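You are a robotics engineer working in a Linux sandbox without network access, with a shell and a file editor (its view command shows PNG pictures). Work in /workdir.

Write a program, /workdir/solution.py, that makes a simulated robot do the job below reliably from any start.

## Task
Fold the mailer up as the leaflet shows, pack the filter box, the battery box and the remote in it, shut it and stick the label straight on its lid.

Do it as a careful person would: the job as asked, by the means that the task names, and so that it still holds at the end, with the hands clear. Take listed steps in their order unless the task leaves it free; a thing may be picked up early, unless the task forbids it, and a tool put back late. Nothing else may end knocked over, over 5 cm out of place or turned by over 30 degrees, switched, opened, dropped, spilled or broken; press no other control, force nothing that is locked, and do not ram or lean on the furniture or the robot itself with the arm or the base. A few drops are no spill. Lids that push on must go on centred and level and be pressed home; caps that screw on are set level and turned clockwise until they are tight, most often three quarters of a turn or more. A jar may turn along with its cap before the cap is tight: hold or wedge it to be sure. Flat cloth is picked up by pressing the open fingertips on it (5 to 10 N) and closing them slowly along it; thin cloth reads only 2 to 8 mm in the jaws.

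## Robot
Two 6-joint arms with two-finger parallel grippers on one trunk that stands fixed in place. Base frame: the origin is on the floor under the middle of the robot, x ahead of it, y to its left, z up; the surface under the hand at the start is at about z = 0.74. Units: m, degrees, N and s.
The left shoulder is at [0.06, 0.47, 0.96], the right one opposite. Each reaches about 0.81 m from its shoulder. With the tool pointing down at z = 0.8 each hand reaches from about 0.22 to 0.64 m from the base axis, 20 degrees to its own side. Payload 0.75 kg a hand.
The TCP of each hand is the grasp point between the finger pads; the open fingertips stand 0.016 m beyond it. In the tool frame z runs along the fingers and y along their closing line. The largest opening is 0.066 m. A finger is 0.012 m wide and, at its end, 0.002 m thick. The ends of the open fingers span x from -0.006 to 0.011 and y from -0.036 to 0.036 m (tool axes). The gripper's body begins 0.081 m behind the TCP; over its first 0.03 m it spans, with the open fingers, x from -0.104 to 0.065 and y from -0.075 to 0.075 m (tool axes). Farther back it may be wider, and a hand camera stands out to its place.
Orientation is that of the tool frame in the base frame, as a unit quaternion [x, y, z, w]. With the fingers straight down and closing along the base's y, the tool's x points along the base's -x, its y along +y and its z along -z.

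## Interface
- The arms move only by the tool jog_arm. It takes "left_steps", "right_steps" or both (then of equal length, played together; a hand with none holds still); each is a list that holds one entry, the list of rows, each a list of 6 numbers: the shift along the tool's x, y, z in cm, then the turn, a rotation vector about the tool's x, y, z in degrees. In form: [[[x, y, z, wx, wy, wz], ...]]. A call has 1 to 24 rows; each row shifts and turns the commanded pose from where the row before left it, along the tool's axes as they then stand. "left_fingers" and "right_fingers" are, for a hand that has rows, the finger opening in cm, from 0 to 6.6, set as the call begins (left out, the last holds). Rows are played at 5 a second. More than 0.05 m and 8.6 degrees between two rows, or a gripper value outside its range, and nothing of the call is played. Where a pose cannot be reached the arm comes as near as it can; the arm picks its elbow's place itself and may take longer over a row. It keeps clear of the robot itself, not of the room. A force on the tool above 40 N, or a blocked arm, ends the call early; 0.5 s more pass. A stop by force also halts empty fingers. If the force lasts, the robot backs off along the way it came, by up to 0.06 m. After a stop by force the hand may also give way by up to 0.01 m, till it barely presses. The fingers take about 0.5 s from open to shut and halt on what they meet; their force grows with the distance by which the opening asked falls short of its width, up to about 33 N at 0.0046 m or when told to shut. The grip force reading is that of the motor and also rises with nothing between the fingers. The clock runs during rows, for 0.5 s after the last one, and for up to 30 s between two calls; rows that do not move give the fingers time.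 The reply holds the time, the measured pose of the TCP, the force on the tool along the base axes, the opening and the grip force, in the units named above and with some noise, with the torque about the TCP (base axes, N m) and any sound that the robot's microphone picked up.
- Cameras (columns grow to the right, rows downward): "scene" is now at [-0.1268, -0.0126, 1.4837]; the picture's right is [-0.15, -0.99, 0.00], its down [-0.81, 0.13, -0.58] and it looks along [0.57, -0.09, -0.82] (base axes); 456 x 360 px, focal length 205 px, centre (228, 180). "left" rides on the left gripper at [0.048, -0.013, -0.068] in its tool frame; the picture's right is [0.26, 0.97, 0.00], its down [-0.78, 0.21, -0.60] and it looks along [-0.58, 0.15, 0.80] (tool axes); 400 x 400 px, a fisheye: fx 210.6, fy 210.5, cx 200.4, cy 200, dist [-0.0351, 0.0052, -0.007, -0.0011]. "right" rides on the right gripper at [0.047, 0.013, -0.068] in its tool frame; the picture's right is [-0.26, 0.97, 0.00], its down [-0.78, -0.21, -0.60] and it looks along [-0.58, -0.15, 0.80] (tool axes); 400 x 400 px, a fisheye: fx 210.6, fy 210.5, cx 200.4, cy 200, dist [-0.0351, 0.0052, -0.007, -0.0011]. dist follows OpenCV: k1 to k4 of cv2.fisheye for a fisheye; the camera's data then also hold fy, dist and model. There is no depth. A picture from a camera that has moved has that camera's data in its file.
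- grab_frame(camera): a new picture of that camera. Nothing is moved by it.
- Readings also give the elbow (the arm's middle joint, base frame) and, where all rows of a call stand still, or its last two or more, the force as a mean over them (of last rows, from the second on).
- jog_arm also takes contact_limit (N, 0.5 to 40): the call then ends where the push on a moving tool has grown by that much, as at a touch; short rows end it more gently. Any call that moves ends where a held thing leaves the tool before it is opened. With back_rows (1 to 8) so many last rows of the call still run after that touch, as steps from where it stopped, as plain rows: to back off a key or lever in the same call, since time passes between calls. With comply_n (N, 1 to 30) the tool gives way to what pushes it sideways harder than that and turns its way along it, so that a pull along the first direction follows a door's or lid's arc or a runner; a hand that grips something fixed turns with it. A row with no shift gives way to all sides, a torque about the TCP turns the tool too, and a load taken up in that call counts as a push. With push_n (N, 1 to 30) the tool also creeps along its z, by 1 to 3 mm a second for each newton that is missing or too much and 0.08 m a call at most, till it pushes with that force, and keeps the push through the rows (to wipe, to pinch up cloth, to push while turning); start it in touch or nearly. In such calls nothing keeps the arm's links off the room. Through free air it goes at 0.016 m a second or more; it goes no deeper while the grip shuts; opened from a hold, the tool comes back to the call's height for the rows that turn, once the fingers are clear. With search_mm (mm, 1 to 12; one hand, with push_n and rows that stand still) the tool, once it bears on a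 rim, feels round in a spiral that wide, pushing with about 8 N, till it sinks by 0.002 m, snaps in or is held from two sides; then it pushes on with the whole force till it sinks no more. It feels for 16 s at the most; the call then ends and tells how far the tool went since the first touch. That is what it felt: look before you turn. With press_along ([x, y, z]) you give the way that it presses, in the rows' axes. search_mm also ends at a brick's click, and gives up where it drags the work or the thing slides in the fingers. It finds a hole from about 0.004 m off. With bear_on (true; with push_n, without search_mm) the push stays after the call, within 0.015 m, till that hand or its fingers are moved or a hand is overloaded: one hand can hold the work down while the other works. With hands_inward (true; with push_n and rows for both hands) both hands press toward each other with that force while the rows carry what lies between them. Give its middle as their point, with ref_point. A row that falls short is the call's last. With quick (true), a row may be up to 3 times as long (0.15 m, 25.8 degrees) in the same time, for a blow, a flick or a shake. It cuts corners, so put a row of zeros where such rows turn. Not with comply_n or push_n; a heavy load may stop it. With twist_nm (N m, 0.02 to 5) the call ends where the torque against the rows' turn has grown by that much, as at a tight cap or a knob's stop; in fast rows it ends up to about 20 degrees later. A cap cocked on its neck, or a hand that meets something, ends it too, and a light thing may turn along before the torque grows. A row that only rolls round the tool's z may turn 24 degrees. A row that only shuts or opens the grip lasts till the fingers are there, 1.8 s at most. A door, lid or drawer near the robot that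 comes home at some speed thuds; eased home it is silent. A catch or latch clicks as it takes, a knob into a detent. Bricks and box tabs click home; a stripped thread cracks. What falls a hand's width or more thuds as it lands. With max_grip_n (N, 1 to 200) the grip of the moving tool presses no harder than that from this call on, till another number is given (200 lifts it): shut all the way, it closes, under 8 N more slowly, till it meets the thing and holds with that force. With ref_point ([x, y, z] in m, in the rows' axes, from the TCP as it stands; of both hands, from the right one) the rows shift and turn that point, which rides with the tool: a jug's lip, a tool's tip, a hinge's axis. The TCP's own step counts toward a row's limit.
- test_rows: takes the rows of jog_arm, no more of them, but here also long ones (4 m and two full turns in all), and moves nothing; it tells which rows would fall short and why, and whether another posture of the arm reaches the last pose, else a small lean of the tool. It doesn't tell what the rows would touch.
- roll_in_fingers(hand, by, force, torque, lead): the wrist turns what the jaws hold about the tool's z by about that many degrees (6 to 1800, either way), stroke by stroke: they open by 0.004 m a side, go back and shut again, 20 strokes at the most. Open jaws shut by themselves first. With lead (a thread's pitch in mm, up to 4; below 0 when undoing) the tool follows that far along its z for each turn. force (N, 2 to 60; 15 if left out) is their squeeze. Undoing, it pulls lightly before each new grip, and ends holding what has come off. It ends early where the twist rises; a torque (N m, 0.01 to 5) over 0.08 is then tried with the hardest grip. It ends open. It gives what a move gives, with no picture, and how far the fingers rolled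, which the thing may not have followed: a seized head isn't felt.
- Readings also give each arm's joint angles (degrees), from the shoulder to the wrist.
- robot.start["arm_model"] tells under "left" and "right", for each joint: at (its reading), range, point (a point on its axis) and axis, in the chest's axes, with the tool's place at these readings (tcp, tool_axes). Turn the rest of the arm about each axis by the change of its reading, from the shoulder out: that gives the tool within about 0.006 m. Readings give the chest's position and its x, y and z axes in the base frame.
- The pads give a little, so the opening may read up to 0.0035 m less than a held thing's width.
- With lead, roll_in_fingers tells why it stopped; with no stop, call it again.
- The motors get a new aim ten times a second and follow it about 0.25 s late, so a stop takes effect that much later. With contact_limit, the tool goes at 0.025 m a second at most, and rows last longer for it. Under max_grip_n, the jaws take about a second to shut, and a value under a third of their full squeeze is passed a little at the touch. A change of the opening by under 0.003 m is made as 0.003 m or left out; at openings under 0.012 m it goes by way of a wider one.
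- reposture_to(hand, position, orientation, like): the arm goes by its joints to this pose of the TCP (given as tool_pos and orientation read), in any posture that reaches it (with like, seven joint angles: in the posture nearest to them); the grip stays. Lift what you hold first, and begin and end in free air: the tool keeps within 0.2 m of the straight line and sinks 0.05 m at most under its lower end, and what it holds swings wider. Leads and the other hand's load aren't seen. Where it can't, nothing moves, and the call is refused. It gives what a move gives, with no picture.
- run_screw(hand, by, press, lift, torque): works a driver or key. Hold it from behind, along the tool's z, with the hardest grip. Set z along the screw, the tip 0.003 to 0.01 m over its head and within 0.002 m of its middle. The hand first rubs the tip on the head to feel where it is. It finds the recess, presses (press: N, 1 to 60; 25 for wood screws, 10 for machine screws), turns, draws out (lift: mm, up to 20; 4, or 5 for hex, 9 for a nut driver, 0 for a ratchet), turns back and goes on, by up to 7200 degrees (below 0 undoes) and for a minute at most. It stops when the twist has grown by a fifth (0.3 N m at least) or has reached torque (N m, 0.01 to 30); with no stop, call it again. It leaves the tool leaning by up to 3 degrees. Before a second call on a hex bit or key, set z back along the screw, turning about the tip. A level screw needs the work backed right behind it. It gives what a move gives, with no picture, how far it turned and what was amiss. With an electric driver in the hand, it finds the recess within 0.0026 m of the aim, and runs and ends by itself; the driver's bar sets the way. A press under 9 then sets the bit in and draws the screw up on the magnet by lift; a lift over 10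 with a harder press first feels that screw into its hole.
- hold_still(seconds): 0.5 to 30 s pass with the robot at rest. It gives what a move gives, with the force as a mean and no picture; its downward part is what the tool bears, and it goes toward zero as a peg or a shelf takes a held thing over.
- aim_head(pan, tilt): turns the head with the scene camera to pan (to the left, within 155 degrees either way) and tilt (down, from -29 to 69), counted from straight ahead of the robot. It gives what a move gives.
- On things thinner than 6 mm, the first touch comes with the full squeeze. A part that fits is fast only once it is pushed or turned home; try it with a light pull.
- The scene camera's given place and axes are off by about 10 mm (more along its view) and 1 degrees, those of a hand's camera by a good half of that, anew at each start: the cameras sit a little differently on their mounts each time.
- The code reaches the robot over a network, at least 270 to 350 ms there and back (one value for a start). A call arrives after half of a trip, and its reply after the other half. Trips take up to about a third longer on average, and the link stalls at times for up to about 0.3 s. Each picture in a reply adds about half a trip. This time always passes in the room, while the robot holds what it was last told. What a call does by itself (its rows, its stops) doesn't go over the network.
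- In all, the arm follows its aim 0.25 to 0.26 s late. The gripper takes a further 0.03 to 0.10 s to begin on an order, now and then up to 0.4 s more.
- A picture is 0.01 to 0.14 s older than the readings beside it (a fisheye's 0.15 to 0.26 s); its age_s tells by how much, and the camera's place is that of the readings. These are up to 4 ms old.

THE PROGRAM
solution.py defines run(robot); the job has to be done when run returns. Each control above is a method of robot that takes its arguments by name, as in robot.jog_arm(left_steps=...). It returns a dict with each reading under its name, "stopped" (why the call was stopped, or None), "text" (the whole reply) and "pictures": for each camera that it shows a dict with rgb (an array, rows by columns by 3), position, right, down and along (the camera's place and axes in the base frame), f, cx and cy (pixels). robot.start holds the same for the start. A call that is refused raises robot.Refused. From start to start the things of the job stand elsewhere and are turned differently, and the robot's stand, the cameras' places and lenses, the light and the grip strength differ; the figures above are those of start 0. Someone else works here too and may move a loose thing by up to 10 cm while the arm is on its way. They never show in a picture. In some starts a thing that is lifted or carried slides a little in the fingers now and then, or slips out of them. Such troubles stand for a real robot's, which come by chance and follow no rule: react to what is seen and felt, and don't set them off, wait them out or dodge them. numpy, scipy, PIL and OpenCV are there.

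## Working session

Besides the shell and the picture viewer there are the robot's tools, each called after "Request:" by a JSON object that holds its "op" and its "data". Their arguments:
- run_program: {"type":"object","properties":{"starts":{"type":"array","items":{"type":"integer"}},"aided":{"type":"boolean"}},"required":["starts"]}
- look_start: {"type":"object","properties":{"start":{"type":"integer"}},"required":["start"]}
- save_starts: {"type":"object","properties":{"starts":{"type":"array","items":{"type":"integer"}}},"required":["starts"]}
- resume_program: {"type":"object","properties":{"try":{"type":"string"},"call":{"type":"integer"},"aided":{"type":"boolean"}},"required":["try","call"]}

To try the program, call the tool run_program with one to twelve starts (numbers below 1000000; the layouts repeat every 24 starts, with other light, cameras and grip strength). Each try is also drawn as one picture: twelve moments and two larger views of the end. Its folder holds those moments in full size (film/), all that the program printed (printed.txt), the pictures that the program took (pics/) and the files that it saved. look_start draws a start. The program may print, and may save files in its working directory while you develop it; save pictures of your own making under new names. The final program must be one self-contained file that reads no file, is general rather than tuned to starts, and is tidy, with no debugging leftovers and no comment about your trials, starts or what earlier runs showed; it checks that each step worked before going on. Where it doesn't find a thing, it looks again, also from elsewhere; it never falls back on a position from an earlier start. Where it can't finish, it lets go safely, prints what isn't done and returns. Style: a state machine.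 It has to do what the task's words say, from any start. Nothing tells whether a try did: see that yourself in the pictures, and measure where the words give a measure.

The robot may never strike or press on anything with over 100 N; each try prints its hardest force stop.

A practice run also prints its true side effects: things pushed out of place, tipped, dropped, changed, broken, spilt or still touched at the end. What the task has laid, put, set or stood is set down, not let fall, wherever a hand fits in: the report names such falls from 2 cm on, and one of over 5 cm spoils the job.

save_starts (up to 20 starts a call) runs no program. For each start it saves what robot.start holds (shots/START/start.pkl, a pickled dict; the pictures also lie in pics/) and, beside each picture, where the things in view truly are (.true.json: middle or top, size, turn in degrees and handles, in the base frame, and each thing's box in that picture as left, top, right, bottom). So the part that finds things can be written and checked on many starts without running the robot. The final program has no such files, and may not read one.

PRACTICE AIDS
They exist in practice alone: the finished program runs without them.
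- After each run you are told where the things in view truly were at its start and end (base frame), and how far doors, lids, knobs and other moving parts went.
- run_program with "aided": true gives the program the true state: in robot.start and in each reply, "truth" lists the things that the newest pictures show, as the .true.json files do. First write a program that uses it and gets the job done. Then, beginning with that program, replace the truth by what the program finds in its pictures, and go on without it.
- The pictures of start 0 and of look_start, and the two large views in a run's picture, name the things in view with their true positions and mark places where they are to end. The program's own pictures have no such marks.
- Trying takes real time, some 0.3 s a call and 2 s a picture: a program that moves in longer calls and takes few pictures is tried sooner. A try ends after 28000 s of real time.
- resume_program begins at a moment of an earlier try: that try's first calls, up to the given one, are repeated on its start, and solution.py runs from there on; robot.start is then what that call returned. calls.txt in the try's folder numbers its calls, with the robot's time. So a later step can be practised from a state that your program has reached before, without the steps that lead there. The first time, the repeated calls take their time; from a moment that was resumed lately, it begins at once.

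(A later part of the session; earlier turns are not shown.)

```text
truly, at the start (base frame, m): mailer middle [0.272, -0.048, 0.741], turned -97.0 degrees; filter box middle [0.378, 0.32, 0.756], turned 69.0 degrees; mailer inside top [0.276, -0.048, 0.743], turned -97.0 degrees; battery box middle [0.303, 0.348, 0.756], turned 76.0 degrees; remote middle [0.449, 0.292, 0.756], turned 63.0 degrees; label middle [0.323, -0.321, 0.815], turned -75.0 degrees; mailer back wall middle [0.354, -0.058, 0.741], turned to -0.0 degrees (shut 90.0, open 0.0); mailer right back ear middle [0.338, -0.165, 0.741], turned to 0.0 degrees (shut 90.0, open 0.0); order board middle [0.382, 0.318, 0.744], turned 69.0 degrees; mailer left inner wall middle [0.296, 0.14, 0.741], turned to -0.0 degrees (shut 90.0, open 0.0); mailer lid middle [0.435, -0.069, 0.741], turned to -0.0 degrees (shut 90.0, open 0.0); mailer right lid wing middle [0.422, -0.168, 0.741], turned to 0.0 degrees (shut 90.0, open 0.0); mailer right outer wall middle [0.256, -0.167, 0.741], turned to -0.0 degrees (shut 90.0, open 0.0); mailer left wall top middle [0.292, 0.106, 0.741], turned to -0.0 degrees (shut 90.0, open 0.0); mailer right wall top middle [0.251, -0.201, 0.741], turned to -0.0 degrees (shut 90.0, open 0.0); mailer left back ear middle [0.366, 0.048, 0.741], turned to 0.0 degrees (shut 90.0, open 0.0)
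truly, at the end (base frame, m): mailer middle [0.359, -0.024, 0.741], turned -57.0 degrees; filter box middle [0.376, -0.06, 0.751], turned 31.0 degrees; mailer inside top [0.362, -0.022, 0.743], turned -57.0 degrees; battery box middle [0.362, 0.013, 0.751], turned -56.0 degrees; remote middle [0.328, -0.011, 0.751], turned -57.0 degrees; label middle [0.323, -0.321, 0.815], turned -75.0 degrees; mailer left lid wing middle [0.347, 0.088, 0.854], turned to 1.4 degrees (shut 90.0, open 0.0); label feeder middle [0.37, -0.309, 0.777], turned -75.0 degrees; mailer right lid wing middle [0.423, -0.068, 0.854], turned to 102.6 degrees (shut 90.0, open 0.0); mailer right wall top middle [0.405, -0.095, 0.805], turned to 79.9 degrees (shut 90.0, open 0.0); mailer tuck flap middle [0.382, -0.008, 0.919], turned to 59.4 degrees (shut 90.0, open 0.0); mailer lid middle [0.402, 0.005, 0.854], turned to -0.4 degrees (shut 90.0, open 0.0); mailer left wall top middle [0.312, 0.048, 0.805], turned to 87.0 degrees (shut 90.0, open 0.0); mailer right outer wall middle [0.407, -0.098, 0.773], turned to 89.7 degrees (shut 90.0, open 0.0); mailer right inner wall middle [0.403, -0.092, 0.775], turned to 99.4 degrees (shut 90.0, open 0.0); order board middle [0.383, 0.318, 0.744], turned 69.0 degrees
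truly, parts that move: mailer back wall turns from 90 (shut) to 0 (open) degrees: -0 at the start, -0 to 140.2 on the way, 90 at the end; mailer right back ear turns from 90 (shut) to 0 (open) degrees: 0 at the start, -1.3 to 172 on the way, 89.7 at the end; mailer left inner wall turns from 90 (shut) to 0 (open) degrees: -0 at the start, -0 to 109.7 on the way, 92.3 at the end; mailer lid turns from 90 (shut) to 0 (open) degrees: -0 at the start, -1.2 to 4 on the way, -0.4 at the end; mailer right lid wing turns from 90 (shut) to 0 (open) degrees: 0 at the start, 0 to 171.5 on the way, 102.6 at the end; mailer right outer wall turns from 90 (shut) to 0 (open) degrees: -0 at the start, -0 to 90.4 on the way, 89.7 at the end; mailer left wall top turns from 90 (shut) to 0 (open) degrees: -0 at the start, -0 to 97.6 on the way, 87 at the end; mailer right wall top turns from 90 (shut) to 0 (open) degrees: -0 at the start, -0 to 98 on the way, 79.9 at the end

start 13: the program ran to its end; ended at 1410 s after 681 calls; force stops 0; side effects: none; picture: runs/067_start13/film.png
truly, at the start (base frame, m): mailer middle [0.351, -0.056, 0.741], turned -53.0 degrees; filter box middle [0.434, 0.244, 0.756], turned 97.0 degrees; mailer inside top [0.354, -0.054, 0.743], turned -53.0 degrees; battery box middle [0.355, 0.234, 0.756], turned 104.0 degrees; remote middle [0.511, 0.253, 0.756], turned 91.0 degrees; label middle [0.34, -0.462, 0.815], turned -106.0 degrees; order board middle [0.439, 0.244, 0.744], turned 97.0 degrees; mailer left lid wing middle [0.422, 0.122, 0.741], turned to 0.0 degrees (shut 90.0, open 0.0); mailer left back ear middle [0.351, 0.078, 0.741], turned to 0.0 degrees (shut 90.0, open 0.0); mailer left inner wall middle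 [0.237, 0.095, 0.741], turned to -0.0 degrees (shut 90.0, open 0.0); mailer left wall top middle [0.258, 0.067, 0.741], turned to -0.0 degrees (shut 90.0, open 0.0); mailer left outer wall middle [0.279, 0.04, 0.741], turned to -0.0 degrees (shut 90.0, open 0.0); mailer lid middle [0.482, 0.042, 0.741], turned to -0.0 degrees (shut 90.0, open 0.0); mailer tuck flap middle [0.544, 0.089, 0.741], turned to -0.0 degrees (shut 90.0, open 0.0); mailer back wall middle [0.417, -0.007, 0.741], turned to -0.0 degrees (shut 90.0, open 0.0); mailer front wall middle [0.284, -0.106, 0.741], turned to 0.0 degrees (shut 90.0, open 0.0)
truly, at the end (base frame, m): mailer middle [0.349, -0.023, 0.741], turned -58.0 degrees; filter box middle [0.368, -0.057, 0.751], turned -149.0 degrees; mailer inside top [0.352, -0.021, 0.743], turned -58.0 degrees; battery box middle [0.356, 0.014, 0.751], turned -57.0 degrees; remote middle [0.321, -0.006, 0.751], turned 122.0 degrees; label middle [0.34, -0.462, 0.815], turned -106.0 degrees; mailer left lid wing middle [0.339, 0.089, 0.854], turned to 1.4 degrees (shut 90.0, open 0.0); mailer right lid wing middle [0.412, -0.068, 0.854], turned to 102.8 degrees (shut 90.0, open 0.0); mailer right wall top middle [0.394, -0.095, 0.805], turned to 82.1 degrees (shut 90.0, open 0.0); order board middle [0.439, 0.246, 0.744], turned 95.0 degrees; mailer tuck flap middle [0.373, -0.008, 0.919], turned to 58.7 degrees (shut 90.0, open 0.0); mailer lid middle [0.393, 0.004, 0.854], turned to -0.5 degrees (shut 90.0, open 0.0); mailer right outer wall middle [0.396, -0.098, 0.773], turned to 89.6 degrees (shut 90.0, open 0.0); mailer left wall top middle [0.303, 0.049, 0.805], turned to 81.0 degrees (shut 90.0, open 0.0); mailer right inner wall middle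 [0.392, -0.092, 0.775], turned to 97.2 degrees (shut 90.0, open 0.0); mailer left outer wall middle [0.302, 0.052, 0.773], turned to 89.6 degrees (shut 90.0, open 0.0)
truly, parts that move: mailer left lid wing turns from 90 (shut) to 0 (open) degrees: 0 at the start, 0 to 4.3 on the way, 1.4 at the end; mailer left back ear turns from 90 (shut) to 0 (open) degrees: 0 at the start, -24.2 to 172 on the way, 89.8 at the end; mailer left inner wall turns from 90 (shut) to 0 (open) degrees: -0 at the start, -0 to 107.5 on the way, 98.3 at the end; mailer left wall top turns from 90 (shut) to 0 (open) degrees: -0 at the start, -0 to 98.2 on the way, 81 at the end; mailer left outer wall turns from 90 (shut) to 0 (open) degrees: -0 at the start, -0 to 90.7 on the way, 89.6 at the end; mailer lid turns from 90 (shut) to 0 (open) degrees: -0 at the start, -0.7 to 4.3 on the way, -0.5 at the end; mailer tuck flap turns from 90 (shut) to 0 (open) degrees: -0 at the start, -0 to 112.2 on the way, 58.7 at the end; mailer back wall turns from 90 (shut) to 0 (open) degrees: -0 at the start, -0 to 139.4 on the way, 90.1 at the end

start 14: the program ran to its end; ended at 1028 s after 484 calls; force stops 0; side effects: none; picture: runs/067_start14/film.png
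truly, at the start (base frame, m): mailer middle [0.35, -0.061, 0.741], turned -71.0 degrees; filter box middle [0.363, 0.312, 0.756], turned -104.0 degrees; mailer inside top [0.354, -0.06, 0.743], turned -71.0 degrees; battery box middle [0.44, 0.293, 0.756], turned -97.0 degrees; remote middle [0.288, 0.331, 0.756], turned -110.0 degrees; label middle [0.325, -0.332, 0.815], turned -107.0 degrees; order board middle [0.358, 0.313, 0.744], turned -104.0 degrees; mailer front wall middle [0.272, -0.087, 0.741], turned to 0.0 degrees (shut 90.0, open 0.0); mailer right outer wall middle [0.389, -0.175, 0.741], turned to -0.0 degrees (shut 90.0, open 0.0); mailer right front ear middle [0.307, -0.189, 0.741], turned to -0.0 degrees (shut 90.0, open 0.0); mailer back wall middle [0.429, -0.034, 0.741], turned to -0.0 degrees (shut 90.0, open 0.0); mailer right wall top middle [0.4, -0.208, 0.741], turned to -0.0 degrees (shut 90.0, open 0.0); mailer right back ear middle [0.462, -0.137, 0.741], turned to 0.0 degrees (shut 90.0, open 0.0); mailer left front ear middle [0.239, 0.015, 0.741], turned to -0.0 degrees (shut 90.0, open 0.0); mailer right inner wall middle [0.411, -0.24, 0.741], turned to -0.0 degrees (shut 90.0, open 0.0); mailer left outer wall middle [0.312, 0.053, 0.741], turned to -0.0 degrees (shut 90.0, open 0.0)
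truly, at the end (base frame, m): mailer middle [0.359, 0.043, 0.741], turned -93.0 degrees; filter box middle [0.363, 0.312, 0.756], turned -104.0 degrees; mailer inside top [0.363, 0.043, 0.743], turned -93.0 degrees; battery box middle [0.44, 0.293, 0.756], turned -97.0 degrees; remote middle [0.288, 0.331, 0.756], turned -110.0 degrees; label middle [0.325, -0.332, 0.815], turned -107.0 degrees; mailer right lid wing middle [0.405, -0.06, 0.854], turned to 1.0 degrees (shut 90.0, open 0.0); mailer left lid wing middle [0.415, 0.14, 0.854], turned to 0.6 degrees (shut 90.0, open 0.0); mailer right wall top middle [0.353, -0.083, 0.794], turned to 58.1 degrees (shut 90.0, open 0.0); mailer right inner wall middle [0.355, -0.055, 0.811], turned to 43.4 degrees (shut 90.0, open 0.0); mailer left wall top middle [0.363, 0.128, 0.805], turned to 82.5 degrees (shut 90.0, open 0.0); order board middle [0.358, 0.313, 0.744], turned -104.0 degrees; mailer right outer wall middle [0.354, -0.065, 0.766], turned to 51.7 degrees (shut 90.0, open 0.0); mailer right back ear middle [0.384, -0.043, 0.772], turned to 90.1 degrees (shut 90.0, open 0.0); mailer left outer wall middle [0.363, 0.131, 0.773], turned to 89.6 degrees (shut 90.0, open 0.0); mailer tuck flap middle [0.41, 0.04, 0.932], turned to -0.0 degrees (shut 90.0, open 0.0)
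truly, parts that move: mailer front wall turns from 90 (shut) to 0 (open) degrees: 0 at the start, 0 to 143.9 on the way, 91 at the end; mailer right outer wall turns from 90 (shut) to 0 (open) degrees: -0 at the start, -0 to 90.7 on the way, 51.7 at the end; mailer right front ear turns from 90 (shut) to 0 (open) degrees: -0 at the start, -20.5 to 172 on the way, 89.7 at the end; mailer back wall turns from 90 (shut) to 0 (open) degrees: -0 at the start, -0 to 139.3 on the way, 90.1 at the end; mailer right wall top turns from 90 (shut) to 0 (open) degrees: -0 at the start, -0.2 to 98.9 on the way, 58.1 at the end; mailer right back ear turns from 90 (shut) to 0 (open) degrees: 0 at the start, -1.2 to 172 on the way, 90.1 at the end; mailer left front ear turns from 90 (shut) to 0 (open) degrees: -0 at the start, -22.9 to 172 on the way, 89.5 at the end; mailer right inner wall turns from 90 (shut) to 0 (open) degrees: -0 at the start, -0.3 to 80.3 on the way, 43.4 at the end

start 17: the program ran to its end; ended at 1655 s after 815 calls; force stops 0; side effects: spares mailer left dust is still touched; picture: runs/067_start17/film.png
truly, at the start (base frame, m): mailer middle [0.328, -0.048, 0.741], turned -72.0 degrees; filter box middle [0.407, 0.234, 0.756], turned -96.0 degrees; mailer inside top [0.332, -0.047, 0.743], turned -72.0 degrees; battery box middle [0.487, 0.225, 0.756], turned -90.0 degrees; remote middle [0.331, 0.243, 0.756], turned -103.0 degrees; label middle [0.379, -0.434, 0.815], turned -94.0 degrees; order board middle [0.402, 0.235, 0.744], turned -97.0 degrees; mailer left lid wing middle [0.452, 0.099, 0.741], turned to 0.0 degrees (shut 90.0, open 0.0); mailer left back ear middle [0.372, 0.08, 0.741], turned to 0.0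 degrees (shut 90.0, open 0.0); mailer left inner wall middle [0.268, 0.131, 0.741], turned to -0.0 degrees (shut 90.0, open 0.0); mailer left wall top middle [0.279, 0.099, 0.741], turned to -0.0 degrees (shut 90.0, open 0.0); mailer left outer wall middle [0.29, 0.066, 0.741], turned to -0.0 degrees (shut 90.0, open 0.0); mailer lid middle [0.484, 0.004, 0.741], turned to -0.0 degrees (shut 90.0, open 0.0); mailer front wall middle [0.25, -0.074, 0.741], turned to 0.0 degrees (shut 90.0, open 0.0); mailer tuck flap middle [0.558, 0.028, 0.741], turned to -0.0 degrees (shut 90.0, open 0.0); mailer back wall middle [0.407, -0.022, 0.741], turned to -0.0 degrees (shut 90.0, open 0.0)
truly, at the end (base frame, m): mailer middle [0.418, 0.169, 0.869], turned -147.0 degrees; mailer inside top [0.415, 0.169, 0.873], turned -147.0 degrees; label middle [0.379, -0.434, 0.815], turned -94.0 degrees; mailer left lid wing middle [0.437, 0.285, 0.93], turned to -9.8 degrees (shut 90.0, open 0.0); mailer left wall top middle [0.444, 0.26, 0.915], turned to 94.8 degrees (shut 90.0, open 0.0); mailer lid middle [0.369, 0.237, 0.876], turned to 65.2 degrees (shut 90.0, open 0.0); mailer left outer wall middle [0.463, 0.236, 0.917], turned to 89.6 degrees (shut 90.0, open 0.0); mailer back wall middle [0.378, 0.179, 0.913], turned to 90.0 degrees (shut 90.0, open 0.0); mailer tuck flap middle [0.392, 0.27, 0.815], turned to 40.1 degrees (shut 90.0, open 0.0); mailer front wall middle [0.423, 0.21, 0.826], turned to 90.3 degrees (shut 90.0, open 0.0); mailer right outer wall middle [0.337, 0.154, 0.823], turned to 89.7 degrees (shut 90.0, open 0.0); order board middle [0.404, 0.238, 0.744], turned -97.0 degrees; label feeder middle [0.427, -0.437, 0.777], turned -94.0 degrees; mailer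 leaflet middle [0.782, -0.037, 0.873], turned -88.0 degrees
truly, parts that move: mailer left lid wing turns from 90 (shut) to 0 (open) degrees: 0 at the start, -30.9 to 4.1 on the way, -9.8 at the end; mailer left back ear turns from 90 (shut) to 0 (open) degrees: 0 at the start, -23.7 to 172 on the way, 89.5 at the end; mailer left inner wall turns from 90 (shut) to 0 (open) degrees: -0 at the start, -0 to 110.5 on the way, 91.5 at the end; mailer left wall top turns from 90 (shut) to 0 (open) degrees: -0 at the start, -0 to 98.1 on the way, 94.8 at the end; mailer left outer wall turns from 90 (shut) to 0 (open) degrees: -0 at the start, -0.2 to 90.7 on the way, 89.6 at the end; mailer lid turns from 90 (shut) to 0 (open) degrees: -0 at the start, -1.5 to 87.5 on the way, 65.2 at the end; mailer front wall turns from 90 (shut) to 0 (open) degrees: 0 at the start, 0 to 144.5 on the way, 90.3 at the end; mailer tuck flap turns from 90 (shut) to 0 (open) degrees: -0 at the start, -0 to 108.9 on the way, 40.1 at the end

start 18: the program ran to its end; ended at 1573 s after 761 calls; force stops 0; side effects: none; picture: runs/067_start18/film.png
truly, at the start (base frame, m): mailer middle [0.354, -0.057, 0.741], turned -74.0 degrees; filter box middle [0.398, 0.3, 0.756], turned 48.0 degrees; mailer inside top [0.357, -0.056, 0.743], turned -74.0 degrees; battery box middle [0.339, 0.354, 0.756], turned 55.0 degrees; remote middle [0.455, 0.248, 0.756], turned 42.0 degrees; label middle [0.317, -0.408, 0.815], turned -83.0 degrees; mailer right front ear middle [0.305, -0.183, 0.741], turned to -0.0 degrees (shut 90.0, open 0.0); mailer right outer wall middle [0.387, -0.172, 0.741], turned to -0.0 degrees (shut 90.0, open 0.0); mailer front wall middle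 [0.274, -0.08, 0.741], turned to 0.0 degrees (shut 90.0, open 0.0); mailer right wall top middle [0.396, -0.206, 0.741], turned to -0.0 degrees (shut 90.0, open 0.0); mailer right back ear middle [0.462, -0.138, 0.741], turned to 0.0 degrees (shut 90.0, open 0.0); mailer right inner wall middle [0.406, -0.238, 0.741], turned to -0.0 degrees (shut 90.0, open 0.0); mailer back wall middle [0.433, -0.034, 0.741], turned to -0.0 degrees (shut 90.0, open 0.0); order board middle [0.402, 0.297, 0.744], turned 48.0 degrees; mailer left front ear middle [0.245, 0.024, 0.741], turned to -0.0 degrees (shut 90.0, open 0.0); mailer left inner wall middle [0.301, 0.125, 0.741], turned to -0.0 degrees (shut 90.0, open 0.0)
truly, at the end (base frame, m): label middle [0.376, -0.057, 0.806], turned -57.0 degrees; mailer right wall top middle [0.417, -0.118, 0.805], turned to 81.7 degrees (shut 90.0, open 0.0); mailer left lid wing middle [0.322, 0.033, 0.821], turned to -46.5 degrees (shut 90.0, open 0.0); label feeder middle [0.365, -0.402, 0.777], turned -83.0 degrees; mailer left wall top middle [0.326, 0.026, 0.805], turned to 81.7 degrees (shut 90.0, open 0.0); mailer right outer wall middle [0.419, -0.12, 0.773], turned to 89.6 degrees (shut 90.0, open 0.0); order board middle [0.403, 0.298, 0.744], turned 48.0 degrees; mailer right inner wall middle [0.415, -0.114, 0.775], turned to 97.5 degrees (shut 90.0, open 0.0); mailer left outer wall middle [0.324, 0.029, 0.773], turned to 89.6 degrees (shut 90.0, open 0.0); mailer back wall middle [0.415, -0.018, 0.773], turned to 90.9 degrees (shut 90.0, open 0.0); mailer lid middle [0.372, -0.046, 0.804], turned to 89.8 degrees (shut 90.0, open 0.0); mailer front wall middle [0.328, -0.074, 0.773], turned to 89.4 degrees (shut 90.0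, open 0.0)
truly, parts that move: mailer right front ear turns from 90 (shut) to 0 (open) degrees: -0 at the start, -22.2 to 172 on the way, 89.7 at the end; mailer right outer wall turns from 90 (shut) to 0 (open) degrees: -0 at the start, -0 to 90.4 on the way, 89.6 at the end; mailer front wall turns from 90 (shut) to 0 (open) degrees: 0 at the start, 0 to 144.5 on the way, 89.4 at the end; mailer right wall top turns from 90 (shut) to 0 (open) degrees: -0 at the start, -0 to 98.1 on the way, 81.7 at the end; mailer right back ear turns from 90 (shut) to 0 (open) degrees: 0 at the start, -1.2 to 172 on the way, 89.9 at the end; mailer right inner wall turns from 90 (shut) to 0 (open) degrees: -0 at the start, -0 to 109.8 on the way, 97.5 at the end; mailer back wall turns from 90 (shut) to 0 (open) degrees: -0 at the start, -0 to 140.1 on the way, 90.9 at the end; mailer left front ear turns from 90 (shut) to 0 (open) degrees: -0 at the start, -32.9 to 172 on the way, 89.5 at the end

start 21: the program ran to its end; ended at 1565 s after 722 calls; force stops 0; side effects: spares mailer left dust is still touched; picture: runs/067_start21/film.png
truly, at the start (base frame, m): mailer middle [0.301, -0.033, 0.741], turned -125.0 degrees; filter box middle [0.402, 0.295, 0.756], turned 59.0 degrees; mailer inside top [0.305, -0.035, 0.743], turned -125.0 degrees; battery box middle [0.334, 0.337, 0.756], turned 66.0 degrees; remote middle [0.468, 0.256, 0.756], turned 53.0 degrees; label middle [0.323, -0.404, 0.815], turned -125.0 degrees; mailer back wall middle [0.369, -0.081, 0.741], turned to -0.0 degrees (shut 90.0, open 0.0); mailer left back ear middle [0.43, 0.007, 0.741], turned to 0.0 degrees (shut 90.0, open 0.0); mailer lid middle [0.435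, -0.128, 0.741], turned to -0.0 degrees (shut 90.0, open 0.0); mailer right back ear middle [0.305, -0.168, 0.741], turned to 0.0 degrees (shut 90.0, open 0.0); mailer left outer wall middle [0.371, 0.065, 0.741], turned to -0.0 degrees (shut 90.0, open 0.0); mailer right outer wall middle [0.232, -0.131, 0.741], turned to -0.0 degrees (shut 90.0, open 0.0); mailer left lid wing middle [0.493, -0.047, 0.741], turned to 0.0 degrees (shut 90.0, open 0.0); mailer front wall middle [0.234, 0.015, 0.741], turned to 0.0 degrees (shut 90.0, open 0.0); mailer right lid wing middle [0.377, -0.21, 0.741], turned to 0.0 degrees (shut 90.0, open 0.0); mailer left front ear middle [0.297, 0.102, 0.741], turned to -0.0 degrees (shut 90.0, open 0.0)
truly, at the end (base frame, m): mailer middle [0.405, 0.169, 0.869], turned -155.0 degrees; mailer inside top [0.402, 0.17, 0.873], turned -155.0 degrees; label middle [0.323, -0.404, 0.815], turned -125.0 degrees; mailer left lid wing middle [0.435, 0.288, 0.931], turned to -16.9 degrees (shut 90.0, open 0.0); mailer lid middle [0.362, 0.247, 0.878], turned to 59.8 degrees (shut 90.0, open 0.0); mailer left outer wall middle [0.46, 0.23, 0.914], turned to 89.6 degrees (shut 90.0, open 0.0); mailer back wall middle [0.367, 0.187, 0.914], turned to 88.8 degrees (shut 90.0, open 0.0); mailer tuck flap middle [0.386, 0.257, 0.834], turned to 103.7 degrees (shut 90.0, open 0.0); mailer front wall middle [0.415, 0.208, 0.824], turned to 89.1 degrees (shut 90.0, open 0.0); mailer right outer wall middle [0.322, 0.165, 0.824], turned to 89.6 degrees (shut 90.0, open 0.0); order board middle [0.407, 0.294, 0.744], turned 59.0 degrees; label feeder middle [0.363, -0.431, 0.777], turned -125.0 degrees; mailer leaflet middle [0.758, -0.01, 0.873],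 turned -76.0 degrees
truly, parts that move: mailer back wall turns from 90 (shut) to 0 (open) degrees: -0 at the start, -0 to 140 on the way, 88.8 at the end; mailer left back ear turns from 90 (shut) to 0 (open) degrees: 0 at the start, -23 to 172 on the way, 89.5 at the end; mailer lid turns from 90 (shut) to 0 (open) degrees: -0 at the start, -1.1 to 89.3 on the way, 59.8 at the end; mailer right back ear turns from 90 (shut) to 0 (open) degrees: 0 at the start, -1.3 to 172 on the way, 89.6 at the end; mailer left outer wall turns from 90 (shut) to 0 (open) degrees: -0 at the start, -0 to 90.7 on the way, 89.6 at the end; mailer right outer wall turns from 90 (shut) to 0 (open) degrees: -0 at the start, -0 to 90.7 on the way, 89.6 at the end; mailer left lid wing turns from 90 (shut) to 0 (open) degrees: 0 at the start, -71.6 to 4.5 on the way, -16.9 at the end; mailer front wall turns from 90 (shut) to 0 (open) degrees: 0 at the start, 0 to 142.8 on the way, 89.1 at the end
```

```bash
cd /workdir; ls; wc -l src/*.py; grep -E "^(Trying|Standing|EXC|   !)" runs/067_start*/out.txt
```

```text
dev
pics
runs
shots
solution.py
src
start0
tools
viz
  128 src/1_geometry.py
  287 src/2_arms.py
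  113 src/3_mailer.py
  393 src/4_vision.py
  128 src/5_things.py
  185 src/6_bench.py
  502 src/7_job.py
 1736 total
runs/067_start0/out.txt:Trying to lift the front wall: the front panel did not stay folded.
runs/067_start0/out.txt:Trying to lift the front wall: the fingers missed the front edge.
runs/067_start1/out.txt:Trying to fold the back wall: reposture_to was refused: it found no way there; nothing moved.
runs/067_start1/out.txt:   ! roll_side heard: click
runs/067_start1/out.txt:Trying to roll the right wall in: the right inner wall slipped away.
runs/067_start1/out.txt:   ! roll_side heard: click
runs/067_start1/out.txt:Trying to fold the wings: the left wing panel did not stay folded.
runs/067_start1/out.txt:Trying to shut the lid: the lid panel did not stay folded.
runs/067_start1/out.txt:   ! shut_lid stopped in row 8 (right hand): the force on the tool passed its limit at 40 N (the readings are from after the stop); the commanded pose is now the measured one
runs/067_start1/out.txt:Trying to shut the lid: an arm was stopped: stopped in row 8 (right hand): the force on the tool passed its limit at 40 N (the readings are from after the stop); the commanded pose is now the measured one.
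runs/067_start10/out.txt:   ! roll_side heard: click
runs/067_start10/out.txt:Trying to roll the right wall in: the right inner wall slipped away.
runs/067_start10/out.txt:   ! roll_side/fingers heard: click
runs/067_start10/out.txt:Trying to pick up the remote: the remote has been moved.
runs/067_start10/out.txt:Trying to fold the tuck flap: the tuck panel did not stay folded.
runs/067_start10/out.txt:Trying to press the label on: the label does not lie straight.
runs/067_start10/out.txt:Trying to press the label on: the label does not lie straight.
runs/067_start12/out.txt:Trying to roll the left wall in: the left inner wall slipped away.
runs/067_start12/out.txt:   ! roll_side stopped in row 2 (left hand): the held thing left the tool; the commanded pose is now the measured one
runs/067_start12/out.txt:   ! roll_side heard: click
runs/067_start12/out.txt:Trying to roll the right wall in: the right inner wall slipped away.
runs/067_start12/out.txt:   ! roll_side stopped in row 2 (right hand): the held thing left the tool; the commanded pose is now the measured one
runs/067_start12/out.txt:   ! roll_side stopped in row 2 (right hand): the held thing left the tool; the commanded pose is now the measured one
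runs/067_start12/out.txt:   ! roll_side heard: click
runs/067_start12/out.txt:Trying to fold the wings: the left wing panel did not stay folded.
runs/067_start12/out.txt:Trying to fold the wings: the left wing panel did not stay folded.
runs/067_start13/out.txt:   ! roll_side/fingers heard: click
runs/067_start13/out.txt:   ! roll_side stopped in row 2 (right hand): the held thing left the tool; the commanded pose is now the measured one
runs/067_start13/out.txt:   ! roll_side stopped in row 2 (right hand): the held thing left the tool; the commanded pose is now the measured one
runs/067_start13/out.txt:   ! roll_side/settle/reposture heard: click
runs/067_start13/out.txt:Trying to fold the wings: the left wing panel did not stay folded.
runs/067_start13/out.txt:Trying to fold the wings: the left wing panel did not stay folded.
runs/067_start14/out.txt:Trying to lift the front wall: the front panel did not stay folded.
runs/067_start14/out.txt:Trying to roll the left wall in: the left inner wall slipped away.
runs/067_start14/out.txt:   ! roll_side stopped in row 2 (left hand): the held thing left the tool; the commanded pose is now the measured one
runs/067_start14/out.txt:   ! roll_side heard: click
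runs/067_start14/out.txt:Trying to roll the right wall in: the right inner wall slipped away.
runs/067_start14/out.txt:Trying to roll the right wall in: the right inner wall slipped away.
runs/067_start17/out.txt:Trying to lift the front wall: the front panel did not stay folded.
runs/067_start17/out.txt:Trying to roll the left wall in: the left inner wall slipped away.
runs/067_start17/out.txt:   ! roll_side heard: click
runs/067_start17/out.txt:   ! roll_side heard: click
runs/067_start17/out.txt:   ! pick_up stopped in row 6 (left hand): the held thing left the tool; the commanded pose is now the measured one
runs/067_start17/out.txt:Trying to pack the remote: the remote slipped out of the fingers.
runs/067_start17/out.txt:Trying to shut the lid: the lid panel did not stay folded.
runs/067_start17/out.txt:Trying to shut the lid: the lid panel did not stay folded.
runs/067_start18/out.txt:Trying to fold the left back ear: the fingers missed the left back ear.
runs/067_start18/out.txt:   ! roll_side heard: click
runs/067_start18/out.txt:   ! roll_side heard: click
runs/067_start18/out.txt:Trying to fold the wings: the left wing panel did not stay folded.
runs/067_start2/out.txt:   ! roll_side/fingers heard: click
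runs/067_start2/out.txt:   ! roll_side stopped in row 2 (right hand): the held thing left the tool; the commanded pose is now the measured one
runs/067_start2/out.txt:   ! roll_side heard: click
runs/067_start2/out.txt:Trying to press the label on: the label does not lie straight.
runs/067_start21/out.txt:Trying to square the blank: the blank did not follow the fingers.
runs/067_start21/out.txt:Trying to lift the front wall: the front panel did not stay folded.
runs/067_start21/out.txt:   ! roll_side/fingers heard: click
runs/067_start21/out.txt:   ! roll_side/fingers heard: click
runs/067_start21/out.txt:Trying to shut the lid: the lid panel did not stay folded.
runs/067_start21/out.txt:Trying to shut the lid: the lid panel did not stay folded.
runs/067_start6/out.txt:Trying to lift the front wall: the front panel did not stay folded.
runs/067_start6/out.txt:Trying to roll the left wall in: the left inner wall slipped away.
runs/067_start6/out.txt:   ! roll_side heard: click
runs/067_start6/out.txt:Trying to roll the right wall in: the right inner wall slipped away.
runs/067_start6/out.txt:   ! roll_side/fingers heard: click
runs/067_start6/out.txt:   ! peel_label right hand out of reach, approached as far as the arm can: row 9 (row 9: the arm would meet the robot's body; short by 0.006 m and 0.0 degrees)
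runs/067_start6/out.txt:Trying to peel the label off: an arm was stopped: out of reach.
runs/067_start6/out.txt:   ! peel_label right hand out of reach, approached as far as the arm can: row 9 (row 9: the arm would meet the robot's body; short by 0.006 m and 0.0 degrees)
runs/067_start6/out.txt:Trying to peel the label off: an arm was stopped: out of reach.
runs/067_start8/out.txt:Trying to lift the front wall: the front panel did not stay folded.
runs/067_start8/out.txt:Trying to lift the front wall: the front panel did not stay folded.
```

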